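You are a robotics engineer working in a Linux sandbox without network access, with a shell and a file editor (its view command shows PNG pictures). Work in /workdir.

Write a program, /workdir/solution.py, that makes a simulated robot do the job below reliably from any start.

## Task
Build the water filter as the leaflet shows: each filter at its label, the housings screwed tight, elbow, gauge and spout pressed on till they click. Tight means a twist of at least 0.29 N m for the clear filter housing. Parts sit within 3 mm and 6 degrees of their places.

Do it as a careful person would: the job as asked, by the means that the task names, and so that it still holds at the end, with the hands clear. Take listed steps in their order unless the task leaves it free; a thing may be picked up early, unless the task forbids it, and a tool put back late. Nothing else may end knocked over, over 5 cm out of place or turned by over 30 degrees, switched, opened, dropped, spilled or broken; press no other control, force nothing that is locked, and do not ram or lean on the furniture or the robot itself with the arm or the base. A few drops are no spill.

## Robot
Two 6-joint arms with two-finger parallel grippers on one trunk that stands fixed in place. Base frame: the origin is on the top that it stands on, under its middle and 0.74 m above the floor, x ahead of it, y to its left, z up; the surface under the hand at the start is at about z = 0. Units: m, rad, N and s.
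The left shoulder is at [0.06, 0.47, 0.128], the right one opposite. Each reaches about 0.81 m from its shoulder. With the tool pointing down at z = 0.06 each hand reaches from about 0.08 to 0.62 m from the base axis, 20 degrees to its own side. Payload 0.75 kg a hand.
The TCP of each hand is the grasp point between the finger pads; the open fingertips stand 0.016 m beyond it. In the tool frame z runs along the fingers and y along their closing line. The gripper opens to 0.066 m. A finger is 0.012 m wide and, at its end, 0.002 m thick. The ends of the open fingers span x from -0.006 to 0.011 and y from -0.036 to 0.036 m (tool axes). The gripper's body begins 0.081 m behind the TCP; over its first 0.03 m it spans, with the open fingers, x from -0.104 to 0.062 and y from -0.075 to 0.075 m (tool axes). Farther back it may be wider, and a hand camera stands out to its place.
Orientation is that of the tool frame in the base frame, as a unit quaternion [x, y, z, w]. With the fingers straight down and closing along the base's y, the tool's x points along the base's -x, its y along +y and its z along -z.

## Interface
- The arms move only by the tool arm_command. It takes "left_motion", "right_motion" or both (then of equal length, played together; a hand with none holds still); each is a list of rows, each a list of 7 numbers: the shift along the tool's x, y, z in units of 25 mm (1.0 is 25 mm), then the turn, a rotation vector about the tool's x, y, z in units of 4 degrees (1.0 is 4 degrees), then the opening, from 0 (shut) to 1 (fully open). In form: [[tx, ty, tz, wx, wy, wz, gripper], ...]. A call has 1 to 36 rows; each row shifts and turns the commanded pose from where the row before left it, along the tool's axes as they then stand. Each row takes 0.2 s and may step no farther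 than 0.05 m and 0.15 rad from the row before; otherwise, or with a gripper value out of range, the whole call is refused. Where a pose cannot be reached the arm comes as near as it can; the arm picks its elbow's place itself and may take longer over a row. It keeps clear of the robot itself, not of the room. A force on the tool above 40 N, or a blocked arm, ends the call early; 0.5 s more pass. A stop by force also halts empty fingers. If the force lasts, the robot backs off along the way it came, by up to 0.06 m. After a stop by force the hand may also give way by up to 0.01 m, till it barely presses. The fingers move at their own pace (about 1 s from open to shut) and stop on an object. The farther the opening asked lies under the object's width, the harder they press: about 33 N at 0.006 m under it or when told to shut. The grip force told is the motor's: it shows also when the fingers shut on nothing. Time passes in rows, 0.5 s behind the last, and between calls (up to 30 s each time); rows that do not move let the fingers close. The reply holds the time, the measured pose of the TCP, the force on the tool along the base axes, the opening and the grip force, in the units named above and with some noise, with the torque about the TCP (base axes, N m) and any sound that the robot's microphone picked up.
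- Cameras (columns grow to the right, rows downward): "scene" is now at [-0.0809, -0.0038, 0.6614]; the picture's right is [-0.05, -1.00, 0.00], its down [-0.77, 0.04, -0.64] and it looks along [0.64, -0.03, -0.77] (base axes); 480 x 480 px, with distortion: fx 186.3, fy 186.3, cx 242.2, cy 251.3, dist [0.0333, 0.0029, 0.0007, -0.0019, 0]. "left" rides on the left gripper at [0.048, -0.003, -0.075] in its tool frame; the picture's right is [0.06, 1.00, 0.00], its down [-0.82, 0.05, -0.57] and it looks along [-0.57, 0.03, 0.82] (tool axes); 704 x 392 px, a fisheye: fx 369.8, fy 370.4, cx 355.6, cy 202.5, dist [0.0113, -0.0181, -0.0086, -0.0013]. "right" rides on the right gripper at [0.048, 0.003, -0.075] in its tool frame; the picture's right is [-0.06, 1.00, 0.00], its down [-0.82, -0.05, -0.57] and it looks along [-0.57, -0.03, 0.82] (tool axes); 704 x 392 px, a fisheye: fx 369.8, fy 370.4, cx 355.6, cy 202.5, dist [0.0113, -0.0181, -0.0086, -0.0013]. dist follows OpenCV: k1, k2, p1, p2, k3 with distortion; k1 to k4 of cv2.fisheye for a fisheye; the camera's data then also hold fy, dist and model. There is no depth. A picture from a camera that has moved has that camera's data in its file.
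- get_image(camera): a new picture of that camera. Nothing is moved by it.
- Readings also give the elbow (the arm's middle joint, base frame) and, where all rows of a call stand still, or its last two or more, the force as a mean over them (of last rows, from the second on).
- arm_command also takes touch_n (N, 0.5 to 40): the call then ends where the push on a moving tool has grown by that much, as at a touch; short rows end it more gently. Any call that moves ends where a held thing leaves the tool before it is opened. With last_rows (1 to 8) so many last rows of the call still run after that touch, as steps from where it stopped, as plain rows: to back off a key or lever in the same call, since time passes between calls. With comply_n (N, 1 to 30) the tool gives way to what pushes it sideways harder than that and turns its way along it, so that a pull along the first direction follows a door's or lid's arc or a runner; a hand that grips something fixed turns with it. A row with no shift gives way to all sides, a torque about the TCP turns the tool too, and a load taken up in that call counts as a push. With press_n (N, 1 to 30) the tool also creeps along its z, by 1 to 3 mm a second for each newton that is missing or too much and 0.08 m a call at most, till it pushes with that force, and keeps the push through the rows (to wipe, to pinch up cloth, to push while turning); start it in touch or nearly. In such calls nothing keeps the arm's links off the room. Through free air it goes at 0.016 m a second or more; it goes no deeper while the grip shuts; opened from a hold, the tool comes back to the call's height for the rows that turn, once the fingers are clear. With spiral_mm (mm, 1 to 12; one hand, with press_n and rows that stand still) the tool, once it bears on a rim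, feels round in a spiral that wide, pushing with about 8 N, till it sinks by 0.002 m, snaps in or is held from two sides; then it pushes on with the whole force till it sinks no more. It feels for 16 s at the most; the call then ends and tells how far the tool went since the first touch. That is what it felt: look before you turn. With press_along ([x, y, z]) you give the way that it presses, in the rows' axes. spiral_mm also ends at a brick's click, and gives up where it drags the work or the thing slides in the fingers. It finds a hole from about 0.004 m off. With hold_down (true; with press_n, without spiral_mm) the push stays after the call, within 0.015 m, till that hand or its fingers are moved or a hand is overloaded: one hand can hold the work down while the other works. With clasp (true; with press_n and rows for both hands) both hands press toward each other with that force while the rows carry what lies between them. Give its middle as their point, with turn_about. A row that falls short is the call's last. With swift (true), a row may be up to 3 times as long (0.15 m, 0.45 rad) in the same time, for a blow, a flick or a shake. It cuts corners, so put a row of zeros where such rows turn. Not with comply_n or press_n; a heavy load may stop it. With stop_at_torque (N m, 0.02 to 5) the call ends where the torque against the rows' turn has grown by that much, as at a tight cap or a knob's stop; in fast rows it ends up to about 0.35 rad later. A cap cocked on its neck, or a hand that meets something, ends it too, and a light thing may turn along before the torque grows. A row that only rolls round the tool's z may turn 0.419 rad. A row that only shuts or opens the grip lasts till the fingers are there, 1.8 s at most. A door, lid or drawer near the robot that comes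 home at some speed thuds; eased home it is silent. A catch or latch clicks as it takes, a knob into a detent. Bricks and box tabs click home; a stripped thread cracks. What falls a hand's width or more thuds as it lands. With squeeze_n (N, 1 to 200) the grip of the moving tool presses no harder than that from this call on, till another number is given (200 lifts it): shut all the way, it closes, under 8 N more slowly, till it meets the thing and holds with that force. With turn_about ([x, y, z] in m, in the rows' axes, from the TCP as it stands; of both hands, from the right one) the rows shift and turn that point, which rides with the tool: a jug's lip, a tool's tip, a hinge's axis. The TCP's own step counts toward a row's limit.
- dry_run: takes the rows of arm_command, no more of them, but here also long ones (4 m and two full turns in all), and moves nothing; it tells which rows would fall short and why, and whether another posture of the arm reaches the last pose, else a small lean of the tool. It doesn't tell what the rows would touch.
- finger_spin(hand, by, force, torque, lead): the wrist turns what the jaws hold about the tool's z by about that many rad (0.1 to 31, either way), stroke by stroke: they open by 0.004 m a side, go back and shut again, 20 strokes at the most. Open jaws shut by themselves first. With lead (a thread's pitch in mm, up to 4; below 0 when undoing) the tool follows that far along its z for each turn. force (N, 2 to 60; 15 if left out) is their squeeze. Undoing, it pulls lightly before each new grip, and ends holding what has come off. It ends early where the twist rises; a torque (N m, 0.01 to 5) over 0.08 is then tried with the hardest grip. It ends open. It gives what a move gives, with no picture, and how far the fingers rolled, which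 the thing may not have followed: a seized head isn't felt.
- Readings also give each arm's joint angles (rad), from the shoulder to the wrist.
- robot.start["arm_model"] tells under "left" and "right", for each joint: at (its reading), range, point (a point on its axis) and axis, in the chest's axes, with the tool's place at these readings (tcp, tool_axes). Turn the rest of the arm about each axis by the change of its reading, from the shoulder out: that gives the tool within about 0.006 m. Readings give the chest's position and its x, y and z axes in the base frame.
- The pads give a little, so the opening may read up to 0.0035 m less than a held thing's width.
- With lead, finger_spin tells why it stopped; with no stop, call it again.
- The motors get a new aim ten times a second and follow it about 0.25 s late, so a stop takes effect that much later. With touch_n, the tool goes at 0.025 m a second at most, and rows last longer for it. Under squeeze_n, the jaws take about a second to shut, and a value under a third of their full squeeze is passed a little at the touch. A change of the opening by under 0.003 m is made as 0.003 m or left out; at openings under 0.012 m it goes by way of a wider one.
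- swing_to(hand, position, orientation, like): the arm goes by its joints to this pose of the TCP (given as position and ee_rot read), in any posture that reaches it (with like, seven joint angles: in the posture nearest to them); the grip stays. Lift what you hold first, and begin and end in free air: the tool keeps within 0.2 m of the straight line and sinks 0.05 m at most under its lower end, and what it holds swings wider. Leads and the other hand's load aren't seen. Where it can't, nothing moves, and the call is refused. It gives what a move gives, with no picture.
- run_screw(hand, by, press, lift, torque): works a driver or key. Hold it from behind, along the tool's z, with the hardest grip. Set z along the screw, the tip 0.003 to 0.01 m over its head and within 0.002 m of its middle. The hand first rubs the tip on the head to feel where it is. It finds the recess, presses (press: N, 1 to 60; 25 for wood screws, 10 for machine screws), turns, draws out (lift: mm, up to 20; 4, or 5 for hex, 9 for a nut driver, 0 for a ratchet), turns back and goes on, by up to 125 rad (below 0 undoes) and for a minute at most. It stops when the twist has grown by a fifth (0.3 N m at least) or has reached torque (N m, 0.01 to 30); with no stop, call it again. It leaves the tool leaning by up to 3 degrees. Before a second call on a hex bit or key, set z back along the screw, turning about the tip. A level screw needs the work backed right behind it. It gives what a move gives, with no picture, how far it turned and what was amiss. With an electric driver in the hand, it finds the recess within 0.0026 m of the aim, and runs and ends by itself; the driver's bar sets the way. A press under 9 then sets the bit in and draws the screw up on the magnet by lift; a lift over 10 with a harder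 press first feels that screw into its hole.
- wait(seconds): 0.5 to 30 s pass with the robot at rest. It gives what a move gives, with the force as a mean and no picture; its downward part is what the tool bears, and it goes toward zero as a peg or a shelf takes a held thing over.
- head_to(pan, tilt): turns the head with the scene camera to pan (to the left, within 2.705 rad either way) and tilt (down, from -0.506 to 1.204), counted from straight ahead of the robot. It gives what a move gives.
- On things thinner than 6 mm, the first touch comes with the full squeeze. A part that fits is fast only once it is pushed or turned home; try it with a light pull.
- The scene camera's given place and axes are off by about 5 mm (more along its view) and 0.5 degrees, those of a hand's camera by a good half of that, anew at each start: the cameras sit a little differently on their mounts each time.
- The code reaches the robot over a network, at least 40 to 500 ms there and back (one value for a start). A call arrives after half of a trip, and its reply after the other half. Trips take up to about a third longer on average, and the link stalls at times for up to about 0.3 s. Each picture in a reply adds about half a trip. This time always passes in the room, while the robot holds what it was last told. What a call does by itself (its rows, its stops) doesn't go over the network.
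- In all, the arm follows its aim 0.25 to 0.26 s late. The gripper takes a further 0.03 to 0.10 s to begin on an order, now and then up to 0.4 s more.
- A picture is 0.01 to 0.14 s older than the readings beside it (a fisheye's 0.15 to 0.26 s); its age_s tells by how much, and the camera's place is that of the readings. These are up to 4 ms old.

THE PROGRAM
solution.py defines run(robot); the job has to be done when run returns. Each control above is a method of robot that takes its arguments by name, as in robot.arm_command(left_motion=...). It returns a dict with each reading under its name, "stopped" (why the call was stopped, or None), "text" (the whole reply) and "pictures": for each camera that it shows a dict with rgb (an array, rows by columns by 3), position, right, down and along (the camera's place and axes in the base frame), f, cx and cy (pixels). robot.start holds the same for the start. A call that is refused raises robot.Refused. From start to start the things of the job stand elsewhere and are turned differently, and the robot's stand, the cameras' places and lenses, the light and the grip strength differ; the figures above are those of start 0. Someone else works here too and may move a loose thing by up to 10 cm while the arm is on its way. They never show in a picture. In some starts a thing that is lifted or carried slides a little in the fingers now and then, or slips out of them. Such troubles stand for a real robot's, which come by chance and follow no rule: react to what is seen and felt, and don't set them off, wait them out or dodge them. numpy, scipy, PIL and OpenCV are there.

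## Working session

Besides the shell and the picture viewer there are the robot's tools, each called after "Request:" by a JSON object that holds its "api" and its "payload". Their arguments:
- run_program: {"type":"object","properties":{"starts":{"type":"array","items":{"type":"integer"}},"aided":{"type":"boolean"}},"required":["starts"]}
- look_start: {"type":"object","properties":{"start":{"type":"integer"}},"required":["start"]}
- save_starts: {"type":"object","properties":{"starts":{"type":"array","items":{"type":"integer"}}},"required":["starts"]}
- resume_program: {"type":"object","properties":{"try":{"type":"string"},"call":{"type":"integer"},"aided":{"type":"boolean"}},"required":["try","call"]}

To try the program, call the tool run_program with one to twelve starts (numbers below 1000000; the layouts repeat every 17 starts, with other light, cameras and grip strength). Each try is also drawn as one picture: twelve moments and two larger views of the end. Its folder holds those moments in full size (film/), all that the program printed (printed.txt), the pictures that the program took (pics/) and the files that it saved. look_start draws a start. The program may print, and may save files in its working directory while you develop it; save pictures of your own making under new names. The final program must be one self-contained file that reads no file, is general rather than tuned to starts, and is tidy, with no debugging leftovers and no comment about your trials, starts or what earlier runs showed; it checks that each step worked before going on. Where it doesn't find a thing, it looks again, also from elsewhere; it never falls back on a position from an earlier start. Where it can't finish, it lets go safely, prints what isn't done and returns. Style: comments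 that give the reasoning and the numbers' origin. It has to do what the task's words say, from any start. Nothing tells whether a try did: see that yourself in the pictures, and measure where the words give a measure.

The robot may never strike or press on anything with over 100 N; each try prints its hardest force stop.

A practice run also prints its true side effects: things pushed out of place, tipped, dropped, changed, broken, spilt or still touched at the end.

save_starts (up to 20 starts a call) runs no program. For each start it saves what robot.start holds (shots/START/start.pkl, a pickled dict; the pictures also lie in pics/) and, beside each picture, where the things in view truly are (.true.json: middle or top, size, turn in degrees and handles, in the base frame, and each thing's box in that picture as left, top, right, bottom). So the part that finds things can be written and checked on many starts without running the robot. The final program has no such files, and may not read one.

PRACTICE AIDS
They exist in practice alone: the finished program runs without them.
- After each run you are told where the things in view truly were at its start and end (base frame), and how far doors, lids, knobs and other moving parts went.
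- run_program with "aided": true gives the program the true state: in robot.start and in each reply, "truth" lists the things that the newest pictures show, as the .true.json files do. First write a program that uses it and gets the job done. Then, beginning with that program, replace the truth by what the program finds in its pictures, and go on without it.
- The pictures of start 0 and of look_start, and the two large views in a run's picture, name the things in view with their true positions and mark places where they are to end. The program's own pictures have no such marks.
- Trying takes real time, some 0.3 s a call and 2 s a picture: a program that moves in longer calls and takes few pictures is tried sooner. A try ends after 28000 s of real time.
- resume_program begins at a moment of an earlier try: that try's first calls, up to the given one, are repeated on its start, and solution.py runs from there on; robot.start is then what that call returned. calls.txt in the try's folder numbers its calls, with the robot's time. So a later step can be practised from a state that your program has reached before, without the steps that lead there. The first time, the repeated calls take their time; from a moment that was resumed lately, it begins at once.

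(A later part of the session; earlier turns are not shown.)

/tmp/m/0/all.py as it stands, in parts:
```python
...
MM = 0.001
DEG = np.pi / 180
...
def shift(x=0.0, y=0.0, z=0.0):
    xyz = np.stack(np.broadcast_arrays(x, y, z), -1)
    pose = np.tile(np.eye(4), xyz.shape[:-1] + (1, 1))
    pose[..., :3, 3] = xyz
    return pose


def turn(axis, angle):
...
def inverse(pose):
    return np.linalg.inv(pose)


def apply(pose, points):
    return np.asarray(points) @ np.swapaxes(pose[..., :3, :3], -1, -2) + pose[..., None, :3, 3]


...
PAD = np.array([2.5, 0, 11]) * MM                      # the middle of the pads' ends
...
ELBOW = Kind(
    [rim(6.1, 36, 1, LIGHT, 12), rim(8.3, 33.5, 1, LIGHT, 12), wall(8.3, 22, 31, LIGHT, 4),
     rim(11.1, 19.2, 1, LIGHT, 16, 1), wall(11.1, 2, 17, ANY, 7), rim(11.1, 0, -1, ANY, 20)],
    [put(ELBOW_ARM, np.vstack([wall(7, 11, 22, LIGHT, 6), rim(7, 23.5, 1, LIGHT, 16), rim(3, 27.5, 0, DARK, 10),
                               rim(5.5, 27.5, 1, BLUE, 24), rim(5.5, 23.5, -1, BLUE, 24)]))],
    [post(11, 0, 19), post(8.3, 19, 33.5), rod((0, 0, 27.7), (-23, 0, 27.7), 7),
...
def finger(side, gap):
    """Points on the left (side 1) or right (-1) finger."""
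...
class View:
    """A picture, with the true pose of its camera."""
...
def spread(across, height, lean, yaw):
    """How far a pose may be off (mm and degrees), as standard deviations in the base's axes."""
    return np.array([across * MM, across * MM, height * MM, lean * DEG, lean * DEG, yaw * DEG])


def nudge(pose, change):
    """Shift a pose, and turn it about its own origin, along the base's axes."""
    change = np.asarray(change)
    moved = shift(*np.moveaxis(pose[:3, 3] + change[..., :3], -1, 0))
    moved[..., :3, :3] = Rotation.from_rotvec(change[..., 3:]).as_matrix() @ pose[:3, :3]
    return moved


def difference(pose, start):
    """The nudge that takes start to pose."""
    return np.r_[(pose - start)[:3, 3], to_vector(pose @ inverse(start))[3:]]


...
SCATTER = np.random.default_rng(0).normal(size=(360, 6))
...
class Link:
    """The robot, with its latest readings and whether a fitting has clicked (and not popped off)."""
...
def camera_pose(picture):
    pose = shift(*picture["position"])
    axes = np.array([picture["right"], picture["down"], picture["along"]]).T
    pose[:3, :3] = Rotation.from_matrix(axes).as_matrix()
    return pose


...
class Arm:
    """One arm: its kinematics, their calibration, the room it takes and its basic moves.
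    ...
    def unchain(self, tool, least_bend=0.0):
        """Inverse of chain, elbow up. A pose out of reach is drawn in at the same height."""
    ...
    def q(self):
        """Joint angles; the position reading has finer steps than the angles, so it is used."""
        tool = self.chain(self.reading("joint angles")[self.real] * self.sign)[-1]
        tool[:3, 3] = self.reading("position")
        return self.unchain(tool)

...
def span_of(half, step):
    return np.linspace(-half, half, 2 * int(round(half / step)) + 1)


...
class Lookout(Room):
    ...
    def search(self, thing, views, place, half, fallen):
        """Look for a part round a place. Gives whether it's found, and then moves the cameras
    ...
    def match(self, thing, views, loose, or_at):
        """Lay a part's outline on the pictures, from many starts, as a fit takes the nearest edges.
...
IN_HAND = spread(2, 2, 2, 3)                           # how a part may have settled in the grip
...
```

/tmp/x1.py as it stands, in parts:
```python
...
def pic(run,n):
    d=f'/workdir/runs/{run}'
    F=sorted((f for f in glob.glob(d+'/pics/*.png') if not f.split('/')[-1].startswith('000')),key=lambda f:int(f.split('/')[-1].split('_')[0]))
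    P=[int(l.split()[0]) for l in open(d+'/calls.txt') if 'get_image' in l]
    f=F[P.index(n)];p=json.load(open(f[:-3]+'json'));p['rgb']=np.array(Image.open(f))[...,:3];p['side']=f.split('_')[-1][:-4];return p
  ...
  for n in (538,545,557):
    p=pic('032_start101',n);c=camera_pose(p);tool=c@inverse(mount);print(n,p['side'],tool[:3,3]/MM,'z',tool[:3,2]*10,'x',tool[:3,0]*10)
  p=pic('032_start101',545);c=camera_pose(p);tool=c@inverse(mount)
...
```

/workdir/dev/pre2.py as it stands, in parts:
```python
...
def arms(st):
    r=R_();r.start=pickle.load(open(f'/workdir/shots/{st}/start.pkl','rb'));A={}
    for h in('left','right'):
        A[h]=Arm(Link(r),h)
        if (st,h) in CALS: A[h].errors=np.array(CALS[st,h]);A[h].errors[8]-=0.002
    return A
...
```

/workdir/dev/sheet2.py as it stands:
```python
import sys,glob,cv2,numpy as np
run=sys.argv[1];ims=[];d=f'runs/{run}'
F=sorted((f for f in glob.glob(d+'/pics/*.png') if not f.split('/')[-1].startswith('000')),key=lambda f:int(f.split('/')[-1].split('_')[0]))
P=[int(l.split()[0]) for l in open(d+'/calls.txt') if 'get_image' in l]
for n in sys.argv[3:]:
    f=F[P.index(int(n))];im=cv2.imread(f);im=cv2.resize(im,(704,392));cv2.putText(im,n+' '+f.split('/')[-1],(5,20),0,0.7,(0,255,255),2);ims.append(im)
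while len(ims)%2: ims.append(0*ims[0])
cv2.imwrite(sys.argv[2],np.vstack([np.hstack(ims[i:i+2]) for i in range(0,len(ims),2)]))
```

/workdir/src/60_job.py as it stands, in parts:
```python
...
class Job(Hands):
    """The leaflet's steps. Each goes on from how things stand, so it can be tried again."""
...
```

View /tmp/a.png

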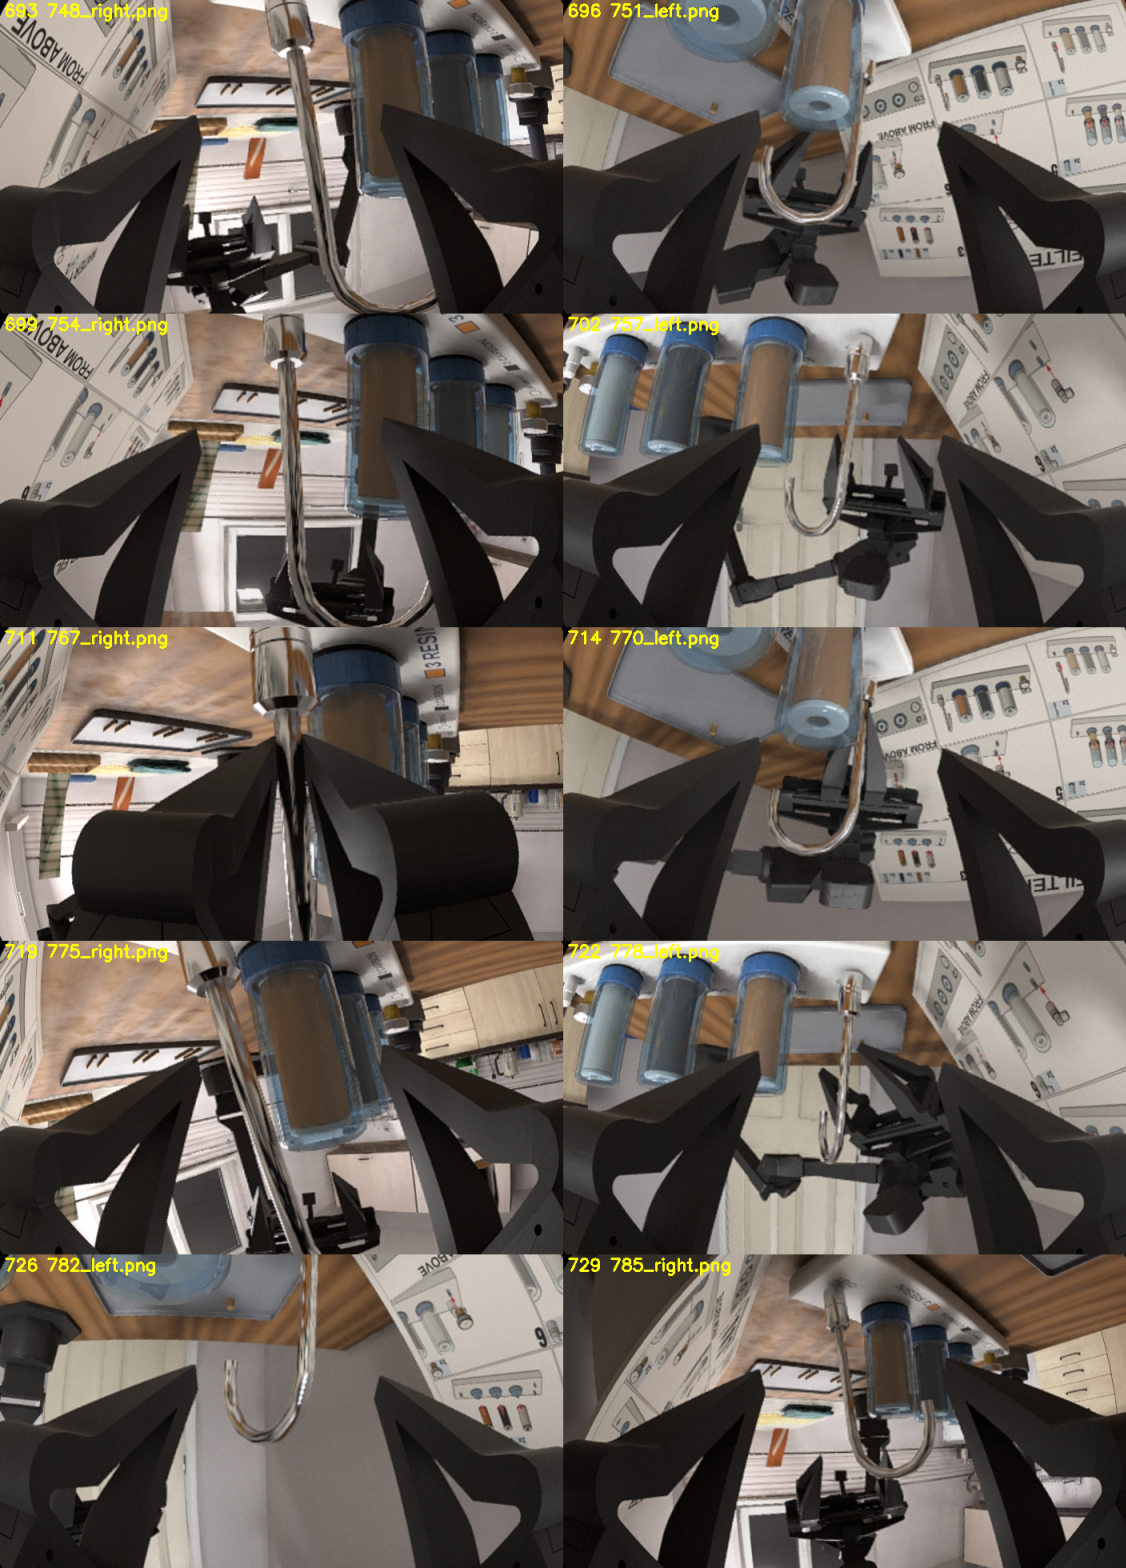

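```bash
cd /workdir && cat > /tmp/x2.py <<'E'
import sys,pickle;sys.path.insert(0,'/tmp')
from x1 import *
np.set_printoptions(precision=2)
run=sys.argv[1]
C=pickle.load(open('/workdir/runs/031_start62/calls.pkl','rb'))
class R: start=dict(C[0][2])
A={s:Arm(Link(R),s) for s in('left','right')}
print(A['left'].upper,A['left'].fore,A['left'].hand,A['left'].crook,A['right'].ends.tolist())
for s in A:
    p=json.load(open(f'/workdir/runs/{run}/pics/000_{s}.json'))
P=[int(l.split()[0]) for l in open(f'/workdir/runs/{run}/calls.txt') if 'get_image' in l]
for n in P:
    if not int(sys.argv[2])<=n<=int(sys.argv[3]): continue
    p=pic(run,n);a=A[p['side']]
    tool=camera_pose(p)@inverse(a.mount);q=a.unchain(tool);print(n,p['side'],(tool[:3,3]/MM).round(),'z',tool[:3,2],'q',q,'bend %.2f'%(q[2]-a.crook))
E
python3 /tmp/x2.py 032_start104 660 730 | grep -v left;  python3 /tmp/x2.py 032_start102 735 860
```

```text
0.30585717254954153 0.2999642312009883 0.19972325853540443 0.19600452845965222 [[-2.99433, 2.99433], [-1.75514, 1.16173], [0.09491, 3.04669], [-2.99433, 2.99433], [-1.7726, 2.13911], [-2.99433, 2.99433]]
662 right [ 463. -326.  108.] z [-0.23 -0.81 -0.54] q [ 0.6   0.79  1.06 -0.66  2.07  2.25] bend 0.86
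672 right [463. -84. 137.] z [-0.27  0.75 -0.61] q [ 0.48  0.63  1.2   0.95  1.32 -1.75] bend 1.00
679 right [464. -82. 116.] z [-0.32  0.75 -0.58] q [ 0.47  0.7   1.17  0.98  1.35 -1.82] bend 0.97
686 right [464. -82. 101.] z [-0.32  0.75 -0.58] q [ 0.47  0.72  1.19  0.99  1.32 -1.85] bend 0.99
693 right [ 480. -125.  128.] z [-0.32  0.75 -0.58] q [ 0.38  0.67  1.18  0.97  1.43 -1.85] bend 0.98
699 right [ 468. -131.  130.] z [-0.22  0.79 -0.58] q [ 0.38  0.55  1.4   1.02  1.27 -1.99] bend 1.20
711 right [465. -84. 104.] z [-0.6   0.54 -0.6 ] q [ 0.49  1.09  0.45  0.9   1.87 -1.84] bend 0.25
719 right [ 459. -125.  126.] z [-0.68  0.47 -0.56] q [ 0.44  1.07  0.45  0.93  2.04 -1.68] bend 0.25
727 right [ 344. -206.  215.] z [ 0.44  0.35 -0.83] q [ 0.78 -0.26  2.01 -0.09  0.8   0.06] bend 1.81
729 right [ 532. -254.  183.] z [-0.38  0.61 -0.69] q [ 0.17  0.8   0.67  0.79  1.91 -1.81] bend 0.48
0.30585717254954153 0.2999642312009883 0.19972325853540443 0.19600452845965222 [[-2.99433, 2.99433], [-1.75514, 1.16173], [0.09491, 3.04669], [-2.99433, 2.99433], [-1.7726, 2.13911], [-2.99433, 2.99433]]
741 left [409.  53. 119.] z [ 0.   -0.27 -0.96] q [-0.81  0.55  1.16 -0.2   1.24  0.71] bend 0.96
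742 right [437. -96. 120.] z [-0.15  0.72 -0.68] q [ 0.52  0.47  1.48  0.9   1.09 -1.65] bend 1.28
744 right [ 486. -474.   92.] z [-0.38  0.73 -0.56] q [-0.29  0.73  1.21  0.68  1.92 -2.25] bend 1.01
754 right [ 154. -187.  141.] z [-0.48  0.66 -0.58] q [ 0.67 -0.19  2.4   1.07  1.19 -2.09] bend 2.20
755 left [169. -39. 223.] z [-0.12 -0.57 -0.82] q [-1.25  0.2   1.45 -0.36  0.97  0.62] bend 1.26
757 left [169. -35. 229.] z [-0.12 -0.57 -0.81] q [-1.24  0.18  1.45 -0.36  0.98  0.62] bend 1.26
762 right [ 157. -197.  136.] z [-0.7  -0.28 -0.66] q [ 0.95  0.27  1.76  0.43  1.85 -2.63] bend 1.57
763 left [169. -34. 231.] z [-0.12 -0.57 -0.81] q [-1.24  0.18  1.45 -0.36  0.98  0.62] bend 1.26
765 left [177. -29. 198.] z [-0.14 -0.74 -0.66] q [-1.18  0.12  1.75 -0.73  0.65  1.01] bend 1.56
771 right [ 147. -187.  154.] z [ 0.76 -0.21 -0.62] q [ 1.77  0.04  2.05 -0.78  1.57  2.27] bend 1.86
772 left [179. -11. 262.] z [-0.12 -0.58 -0.81] q [-1.2   0.11  1.45 -0.38  1.07  0.64] bend 1.25
774 left [214. -81. 228.] z [-0.31 -0.49 -0.81] q [-1.12  0.53  0.92 -0.53  1.35  1.  ] bend 0.73
781 right [ 150. -186.  124.] z [ 0.81 -0.14 -0.57] q [ 1.8   0.08  2.15 -0.87  1.47  2.32] bend 1.95
782 left [215. -81. 229.] z [-0.31 -0.49 -0.81] q [-1.12  0.53  0.92 -0.53  1.36  1.  ] bend 0.72
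784 left [128. -89. 245.] z [ 0.05 -0.39 -0.92] q [-1.45  0.48  0.88  0.01  1.38 -0.05] bend 0.69
788 right [ 150. -185.  110.] z [ 0.81 -0.13 -0.57] q [ 1.8   0.11  2.18 -0.88  1.43  2.36] bend 1.98
789 left [128. -89. 248.] z [ 0.05 -0.39 -0.92] q [-1.45  0.48  0.88  0.01  1.38 -0.05] bend 0.68
791 left [222. -81. 218.] z [-0.31 -0.51 -0.81] q [-1.11  0.53  0.97 -0.54  1.31  1.03] bend 0.77
795 right [ 107. -181.  138.] z [ 0.82 -0.13 -0.56] q [ 1.92  0.1   2.07 -0.8   1.58  2.32] bend 1.88
796 left [222. -81. 216.] z [-0.31 -0.5  -0.81] q [-1.11  0.53  0.97 -0.54  1.31  1.03] bend 0.77
798 left [130. -95. 244.] z [ 0.06 -0.4  -0.92] q [-1.45  0.5   0.86  0.01  1.37 -0.05] bend 0.66
804 right [ 200. -154.  199.] z [-0.63 -0.36 -0.69] q [ 0.97  0.41  1.31  0.39  2.15 -2.68] bend 1.11
805 left [103.  63. 302.] z [ 0.09 -0.56 -0.82] q [-1.49 -0.21  1.67  0.05  1.07 -0.11] bend 1.47
807 left [199.  62. 299.] z [-0.11 -0.58 -0.81] q [-1.07 -0.08  1.55 -0.42  1.19  0.74] bend 1.35
815 right [ 147. -194.  172.] z [-0.28  0.77 -0.58] q [ 0.71 -0.46  2.5   1.1   1.03 -1.81] bend 2.30
816 left [200.  61. 301.] z [-0.11 -0.58 -0.81] q [-1.07 -0.07  1.54 -0.42  1.2   0.74] bend 1.34
818 left [202. -61. 219.] z [-0.31 -0.5  -0.8 ] q [-1.13  0.42  1.15 -0.55  1.25  1.06] bend 0.95
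823 right [ 166. -232.  201.] z [-0.31  0.73 -0.6 ] q [ 0.5  -0.5   2.41  0.97  1.3  -1.72] bend 2.21
824 left [202. -62. 220.] z [-0.31 -0.51 -0.8 ] q [-1.13  0.42  1.14 -0.55  1.25  1.06] bend 0.95
826 left [157. -43. 212.] z [-0.12 -0.58 -0.81] q [-1.27  0.2   1.49 -0.37  0.91  0.61] bend 1.29
829 right [ 113. -218.  212.] z [ 0.6   0.58 -0.56] q [ 2.02 -0.67  2.5  -1.03  1.17  1.51] bend 2.30
830 left [159. -41. 217.] z [-0.11 -0.57 -0.81] q [-1.27  0.2   1.48 -0.35  0.93  0.59] bend 1.28
832 left [203. -58. 216.] z [-0.31 -0.5  -0.81] q [-1.12  0.41  1.17 -0.55  1.23  1.07] bend 0.98
840 right [ 148. -190.  181.] z [ 0.79  0.28 -0.55] q [ 1.87 -0.29  2.36 -1.06  1.27  1.96] bend 2.16
841 left [204. -59. 216.] z [-0.31 -0.5  -0.81] q [-1.12  0.41  1.17 -0.55  1.24  1.07] bend 0.97
843 left [101.  41. 212.] z [ 0.12 -0.73 -0.67] q [-1.51 -0.2   2.07  0.17  0.45 -0.23] bend 1.88
853 right [ 106. -205.  208.] z [ 0.78  0.27 -0.56] q [ 2.06 -0.33  2.28 -0.97  1.48  1.95] bend 2.09
854 left [101.  42. 211.] z [ 0.12 -0.73 -0.67] q [-1.51 -0.21  2.08  0.17  0.45 -0.23] bend 1.88
856 left [215. -55. 216.] z [-0.31 -0.5  -0.81] q [-1.1   0.42  1.15 -0.56  1.25  1.08] bend 0.96
```

```bash
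cd /workdir && python3 dev/sheet2.py 032_start102 /tmp/a.png 744 754 755 757 762 765 771 774 && python3 -c "
import cv2;a=cv2.imread('/tmp/a.png');cv2.imwrite('/tmp/a.png',cv2.resize(a,None,fx=.9,fy=.9,interpolation=cv2.INTER_AREA))"
```

```text
(no output)
```

View /tmp/a.png

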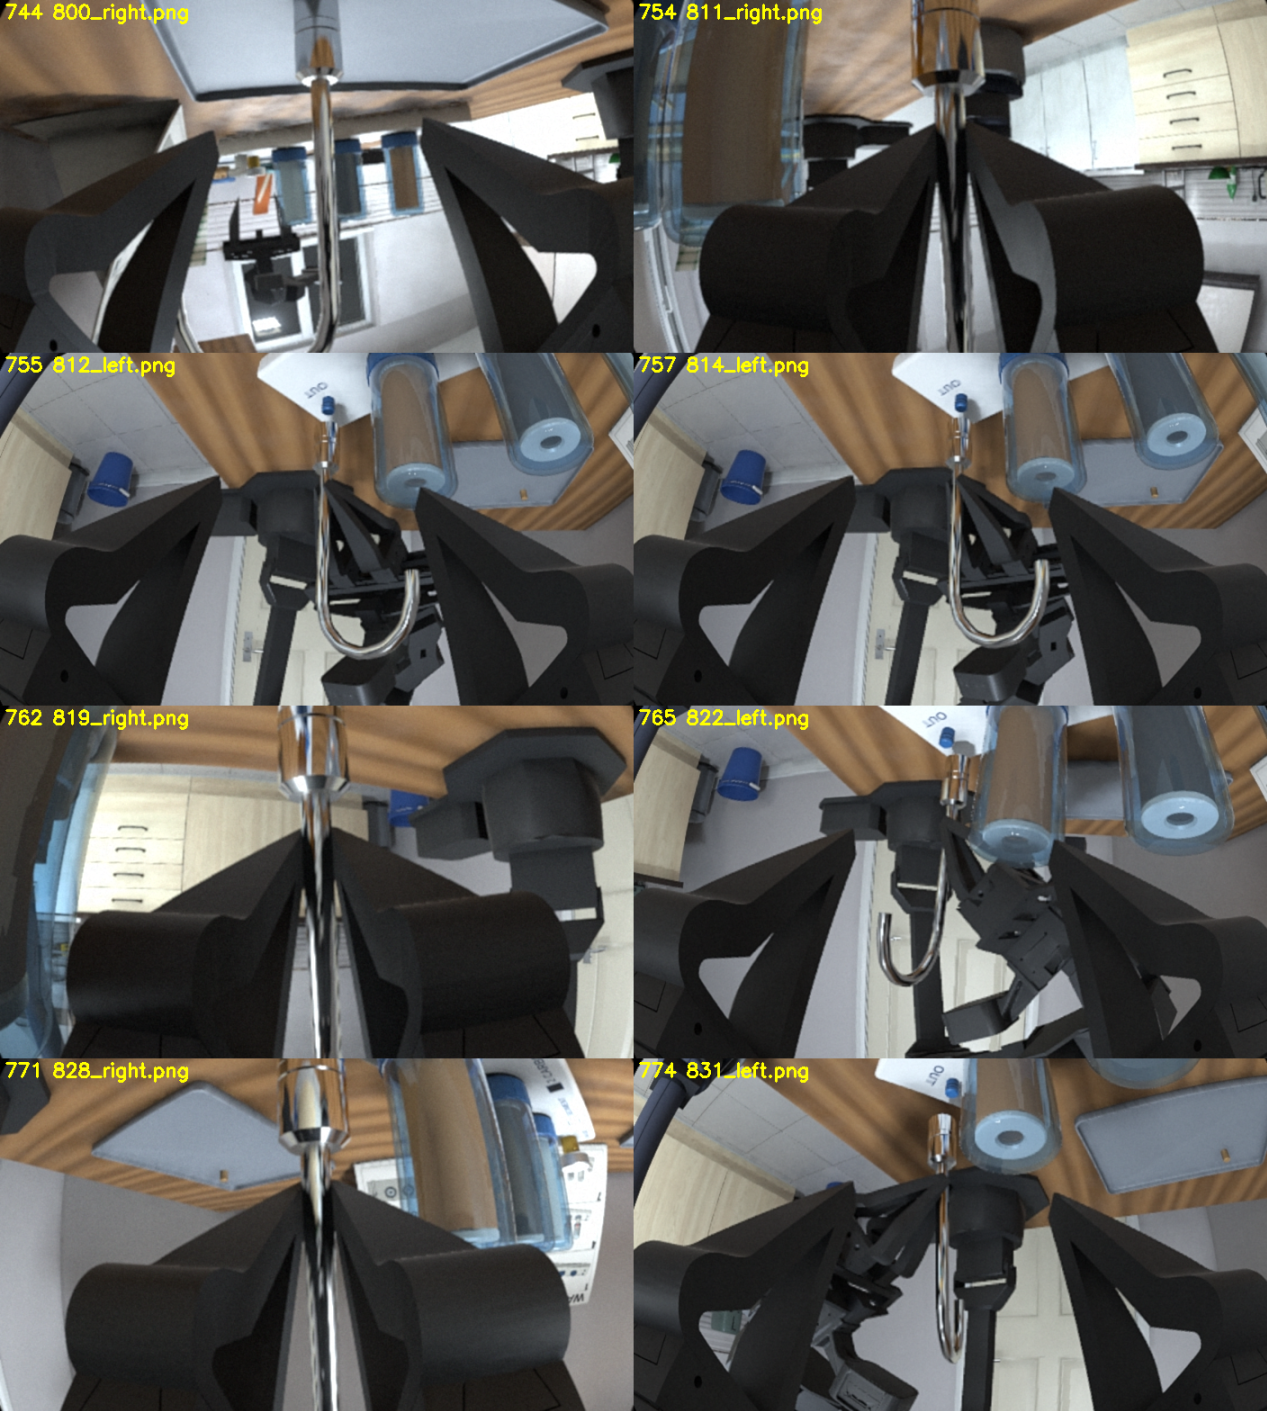

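```bash
cd /workdir && python3 - <<'E'
import glob,re,numpy as np
for kind in('spout','elbow','gauge'):
  n=0;bad=[]
  for f in sorted(glob.glob('runs/02[3-9]*/out.txt')+glob.glob('runs/03*/out.txt')):
    for l in open(f):
        m=re.search(r'inspect (\d)( onbase)? %s ([\d.]+) at \[(.*?)\] lean ([\d.]+) yaw (\S+) ERR \[(.*?)\] (\S+)(.*)'%kind,l)
        if m and float(m[3])>=(0.42 if kind=='spout' else .45):
            n+=1
            if abs(float(m[8]))>6 or float(m[5])>7.5: bad.append((f.split('/')[1],l.split(']')[0],m[1],m[2],m[3],'lean',m[5],'err',m[8],m[9]))
  print(kind,n,len(bad))
  for b in bad: print('  ',*b)
E
grep -h -A7 "plan elbow.*RELAY" runs/031_start6[247]/out.txt runs/025_start5[246]/out.txt | cut -c1-140
```

```text
spout 124 1
   024_start35 [435 836s 1 None 0.54 lean 92.4 err -72.1  tilt 92
elbow 131 2
   031_start64 [621 845s 1 None 0.57 lean 9.2 err 17.7 
   031_start67 [684 978s 2  onbase 0.61 lean 0.6 err 8.7  tilt 1
gauge 109 2
   031_start74 [736 1241s 3  onbase 0.49 lean 33.5 err 127.6 
   031_start74 [753 1266s 2  onbase 0.48 lean 30.8 err 129.0 
[527 887s]  plan elbow right grip 4 0 turn 17 RELAY [140.   0.   0.] [inf inf inf inf 7.7 inf inf inf 7.7 inf inf inf 7.7 inf]
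[529 894s]    inspect 1 elbow 0.57 at [ 275.5 -362.6    2.8] lean 0.6 yaw -89.1 ERR [ 3.6  1.2 -1.2] 1.0
[532 900s]     creep [0.1 0.  0.8] sup 0.9 bend 2.23 [6.3 5. ]
[533 902s]   gripped gap 16.5 33.1 [ 0.9 -0.9  7.3]
[536 908s]    inspect 1 elbow 0.74 at [142.2  -1.7  28.3] lean 1.3 yaw -106.4 ERR [ 1.8  0.4 -0.7] 0.8 tilt 1
[536 908s]     creep [ 1.6 -1.6 22.3] sup 0.9 bend 1.24 [6.2 5. ]
[537 910s]     creep [ 0.9  0.5 -1.2] sup 1.5 bend 1.26 [5.8 5. ]
[537 910s]     creep [0.9 0.5 6.8] sup 1.5 bend 1.26 [5.8 5. ]
--
[610 824s]  plan elbow right grip 4 0 turn 16 RELAY [140.  80.   0.] [inf inf inf inf 7.5 inf inf inf 7.6 inf inf inf 7.5 inf]
[612 830s]    inspect 1 elbow 0.64 at [ 212.9 -367.     5.2] lean 0.7 yaw -95.5 ERR [ 4.1 -2.   1.2] 1.2
[615 835s]     creep [-1.5 -0.8  2. ] sup 0.6 bend 2.40 [4.9 5. ]
[616 835s]     creep [ 0.4 -0.4 -0.1] sup 0.5 bend 2.40 [4.8 5. ]
[617 837s]   gripped gap 16.6 31.4 [1.5 0.6 4.8]
[621 845s]    inspect 1 elbow 0.57 at [142.7  83.1  17.9] lean 9.2 yaw -119.0 ERR [  1.3   0.7 -13.1] 17.7
[621 845s]     creep [-1.1 -1.9 11.8] sup -2.3 bend 0.63 [ 4.9 -5. ]
[622 847s]     creep [ 0.2 -5.  -4.8] sup -0.9 bend 0.31 [14.5 -5. ]
--
[646 915s]  plan elbow right grip 4 0 turn 16 RELAY [140. -80.   0.] [ inf 15.5  inf  inf  8.2 22.8  inf  inf  8.1 21.9  inf  inf  8.2 21.9]
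[648 922s]    inspect 1 elbow 0.59 at [ 290.  -394.8    2.1] lean 0.6 yaw -84.4 ERR [-2.6 -2.1 -1.9] 0.4
[651 927s]     creep [-0.1 -1.8  3.9] sup 0.7 bend 2.22 [6.3 2.4]
[652 928s]     creep [-0.8 -1.3 -1.5] sup 0.4 bend 2.22 [ 5.5 -0.8]
[653 929s]     creep [-1.1 -0.4 -1.7] sup -0.4 bend 2.22 [-2.5 -5. ]
[654 930s]     creep [-0.1  0.2 -0.6] sup -0.4 bend 2.22 [-6.3 -3.2]
[655 931s]   gripped gap 16.6 33.3 [-0.4  0.1 -0.3]
[658 937s]    inspect 1 elbow 0.73 at [139.3 -80.8  29.5] lean 0.1 yaw -131.8 ERR [-2.5  0.1 -0.5] 0.1 tilt 2
--
[589 922s]  plan elbow right grip 4 0 turn 18 RELAY [160.   0.   0.] [inf inf inf inf 7.6 inf inf inf 7.6 inf inf inf 7.6 inf]
[591 928s]    inspect 1 elbow 0.70 at [ 289.6 -381.     5.2] lean 0.6 yaw -90.5 ERR [ 3.9 -0.8  1.2] 0.3
[594 934s]     creep [-1.8  1.4  0.8] sup 1.3 bend 2.22 [6.3 5. ]
[595 935s]     creep [-1.2  0.2 -1.6] sup -0.6 bend 2.22 [-0.3 -2.8]
[596 936s]     creep [ 0.2  0.5 -0.6] sup -1.0 bend 2.22 [-6.3  0.9]
[597 937s]   gripped gap 16.7 33.3 [0.5 0.3 0.3]
[601 946s]    inspect 1 elbow 0.77 at [157.6   3.2  27. ] lean 0.5 yaw -90.4 ERR [-0.3 -1.3 -0. ] 0.4
[601 946s]     creep [-2.6  3.2 21. ] sup 1.9 bend 1.18 [6.4 5. ]
--
[614 828s]  plan elbow right grip 2 0 turn 19 RELAY [160.   0.   0.] [ inf  inf  inf  inf  9.6  inf  inf  inf  9.9  inf  inf  inf 10.2  inf]
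[616 835s]    inspect 1 elbow 0.74 at [ 235.3 -437.7    4.1] lean 0.8 yaw -87.4 ERR [-0.4  1.6  0.1] -0.2
[619 839s]     creep [-1.  -0.3  0.3] sup 0.6 bend 2.36 [5.7 5. ]
[620 840s]     creep [-0.3 -1.1 -1.3] sup -0.8 bend 2.36 [ 1. -5.]
[621 841s]     creep [ 0.8 -0.4 -0.2] sup -0.9 bend 2.35 [-5.5 -1.8]
[622 842s]   gripped gap 16.5 32.5 [ 0.1  0.2 -0.3]
[626 853s]    inspect 1 elbow 0.67 at [159.6   0.4  21. ] lean 1.1 yaw -75.2 ERR [-1.   1.1 -0. ] -0.9 tilt 2
[626 853s]     creep [-0.1  0.9 14.9] sup 0.6 bend 0.56 [5.5 5. ]
--
[577 820s]  plan elbow right grip 0 0 turn 18 RELAY [140. -80.   0.] [ inf  inf  inf  inf  8.  23.   inf  inf  8.  21.9  inf  inf  8.4 22. ]
[579 826s]    inspect 1 elbow 0.67 at [ 235.6 -369.7    4.6] lean 1.1 yaw -89.8 ERR [ 1.2 -2.1  0.6] 0.6
[582 830s]     creep [ 0.4 -0.4  2.3] sup 0.7 bend 2.35 [5.3 5. ]
[583 831s]     creep [ 1.  -0.3  0. ] sup 0.9 bend 2.35 [5.3 4.2]
[584 832s]     creep [-0.7 -1.2 -1.4] sup 0.5 bend 2.36 [ 3.3 -1.2]
[585 832s]     creep [-2.4 -2.  -1.2] sup -0.7 bend 2.36 [-5.2 -5. ]
[586 833s]     creep [-1.8 -1.3  0. ] sup -1.5 bend 2.36 [ 0.9 -5. ]
[587 834s]     creep [1.  0.4 2. ] sup -0.7 bend 2.35 [ 5.2 -0.8]
```

```bash
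cd /workdir && grep -h -A22 "plan elbow.*RELAY" runs/031_start6[47]/out.txt | cut -c1-130 | grep -v "^--" | sed -n '6,20p;31,44p'; python3 - <<'E'
import pickle
for r,a in(('031_start64',621),('031_start67',658)):
  C=pickle.load(open(f'/workdir/runs/{r}/calls.pkl','rb'))
  for i in range(a,a+12):
    c=C[i];t=[t for t in c[2].get('truth',[]) if 'elbow' in t['name']]
    print(i,c[0],len(c[1].get('right_motion',[])),c[2]['time'],c[2].get('right_position'),c[2].get('right_finger_gap'),t and (t[0]['centre'],t[0]['tilt']))
E
cat > /tmp/x3.py <<'E'
import sys,pickle;sys.path.insert(0,'/tmp')
from x1 import *
C=pickle.load(open('/workdir/runs/031_start62/calls.pkl','rb'))
class R: start=dict(C[0][2])
j=Job(R);a=j.arms[1];t=j.fittings[0]
p=pic('032_start101',545);c=camera_pose(p);tool=c@inverse(a.mount)
v=View(p,c,[apply(tool,finger(s,.0165)) for s in(1,-1)])
for ch in SCATTER[:8]:
    t.pose=p0=nudge(tool@inverse(ELBOW.grips[4]),ch*spread(1.5,1.5,1,1))
    pads=tool@shift(*PAD);swung=pads@turn('y',span_of(30,10)*DEG)@inverse(pads)@t.pose;slides=shift(z=-np.arange(0,25,6)*MM)
    s,_=j.match(t,[v],IN_HAND,(slides[:,None]@swung).reshape(-1,4,4));print('%.2f'%s,difference(t.pose,p0)/spread(1,1,1,1),apply(inverse(t.pose)@tool,[PAD])[0]/MM)
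E
python3 /tmp/x3.py; python3 - <<'E'
import cv2,numpy as np
a=cv2.imread('/workdir/runs/032_start101/pics/594_right.png')[60:300,230:480];b=cv2.imread('/workdir/runs/032_start101/pics/587_right.png')[0:240,230:480]
cv2.imwrite('/tmp/a.png',cv2.resize(np.hstack([b,a]),None,fx=2.4,fy=2.4,interpolation=cv2.INTER_CUBIC))
E
```

```text
[621 845s]    inspect 1 elbow 0.57 at [142.7  83.1  17.9] lean 9.2 yaw -119.0 ERR [  1.3   0.7 -13.1] 17.7
[621 845s]     creep [-1.1 -1.9 11.8] sup -2.3 bend 0.63 [ 4.9 -5. ]
[622 847s]     creep [ 0.2 -5.  -4.8] sup -0.9 bend 0.31 [14.5 -5. ]
[623 848s]     creep [-0.9 -3.6  1.9] sup 0.7 bend 0.28 [-15.2   5. ]
[624 849s]     creep [-0.6 -5.9 -5.8] sup 2.0 bend 0.34 [15.2 -5. ]
[625 850s]     creep [-0.8 -4.8  3.5] sup -1.9 bend 0.31 [-5.3 -5. ]
[626 851s]     creep [ 0.2 -1.9  8.1] sup -1.5 bend 0.25 [-0.3  5. ]
[627 852s]     creep [ -0.2  -6.7 -13. ] sup 0.7 bend 0.33 [ 6.1 -5. ]
[628 854s]     creep [-0.9 -5.  -1.3] sup 1.6 bend 0.29 [-15.2   5. ]
[629 855s]     creep [-1.5 -4.5  1.6] sup -2.1 bend 0.32 [-3.4 -5. ]
[630 856s]     creep [-1.3 -4.3  3.5] sup -2.1 bend 0.33 [15.2 -5. ]
[631 857s]     creep [-0.1 -2.8  1.5] sup 0.1 bend 0.26 [-6.8  5. ]
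[631 857s]     creep [-0.1 -2.8  9.5] sup 0.1 bend 0.26 [-6.8  5. ]
[632 858s]     creep [-0.2 -6.3 -5.1] sup 1.3 bend 0.31 [-15.3   5. ]
[633 859s]     creep [-1.4 -1.8  2.1] sup -2.3 bend 0.30 [-13.1  -1.4]
[658 937s]    inspect 1 elbow 0.73 at [139.3 -80.8  29.5] lean 0.1 yaw -131.8 ERR [-2.5  0.1 -0.5] 0.1 tilt 2
[658 937s]     creep [-0.8 -1.  23.5] sup 1.4 bend 1.60 [6.4 5. ]
[659 939s]     creep [-1.6  2.1 -2.8] sup 1.3 bend 1.62 [-6.6  5. ]
[660 940s]     creep [-2.  -1.3 -5.9] sup 0.6 bend 1.63 [-10.4   5. ]
[661 941s]     creep [ 0.1 -1.4 -5.1] sup -0.6 bend 1.64 [-10.4  -0.1]
[662 942s]     creep [ 0.1 -1.6 -0.5] sup -0.3 bend 1.64 [-8.7  0.7]
[662 942s]     creep [ 0.1 -1.6  7.5] sup -0.3 bend 1.64 [-8.7  0.7]
[663 943s]     creep [ 0.9 -2.5  5.8] sup 1.3 bend 1.65 [10.3 -0.7]
[664 944s]     creep [ 0.8 -3.5  2. ] sup 0.2 bend 1.65 [ 9.7 -5. ]
[665 945s]     creep [ 1.6 -2.3  1.7] sup 7.1 bend 1.65 [10.3  5. ]
[666 946s]     ease [143.4 -80.5  38.3] sup 6.4
[667 947s]     ease [143.5 -80.4  38.3] sup 3.1
[670 951s]  plan elbow left grip 0 0 turn 0  [ 1.4 15.7]
[673 960s]    inspect 1 elbow 0.61 at [143.  -82.8   1.5] lean 0.4 yaw -114.2 ERR [-0.2 -0.8  1.5] 5.7
0.67 [-0.7  2.3  5.4  0.2  1.4  1.9] [ 1.6  1.1 21.1]
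0.61 [ 1.2  7.4  0.5  6.5 -3.   0.3] [ 6.1  1.8 28.8]
0.69 [3.  2.5 8.2 0.9 1.8 2.8] [ 1.8  1.1 21.2]
0.69 [-1.1  0.7  6.4 -0.7  1.4  2. ] [ 1.6  1.1 21.3]
0.65 [-1.7  2.   7.4 -0.3 -1.5 -1.6] [ 1.6  2.3 21.2]
0.69 [ 1.   2.4  6.6 -0.2  1.   2.2] [ 1.7  1.1 21.2]
0.64 [ 0.7  2.2  5.1 -2.4 -1.  -2.5] [ 1.4  2.3 21.2]
0.69 [-2.5  1.   5.9  0.5 -0.1  0.7] [ 1.8  1.  21.2]Traceback (most recent call last):
  File "<stdin>", line 6, in <module>
KeyError: 'time'
```

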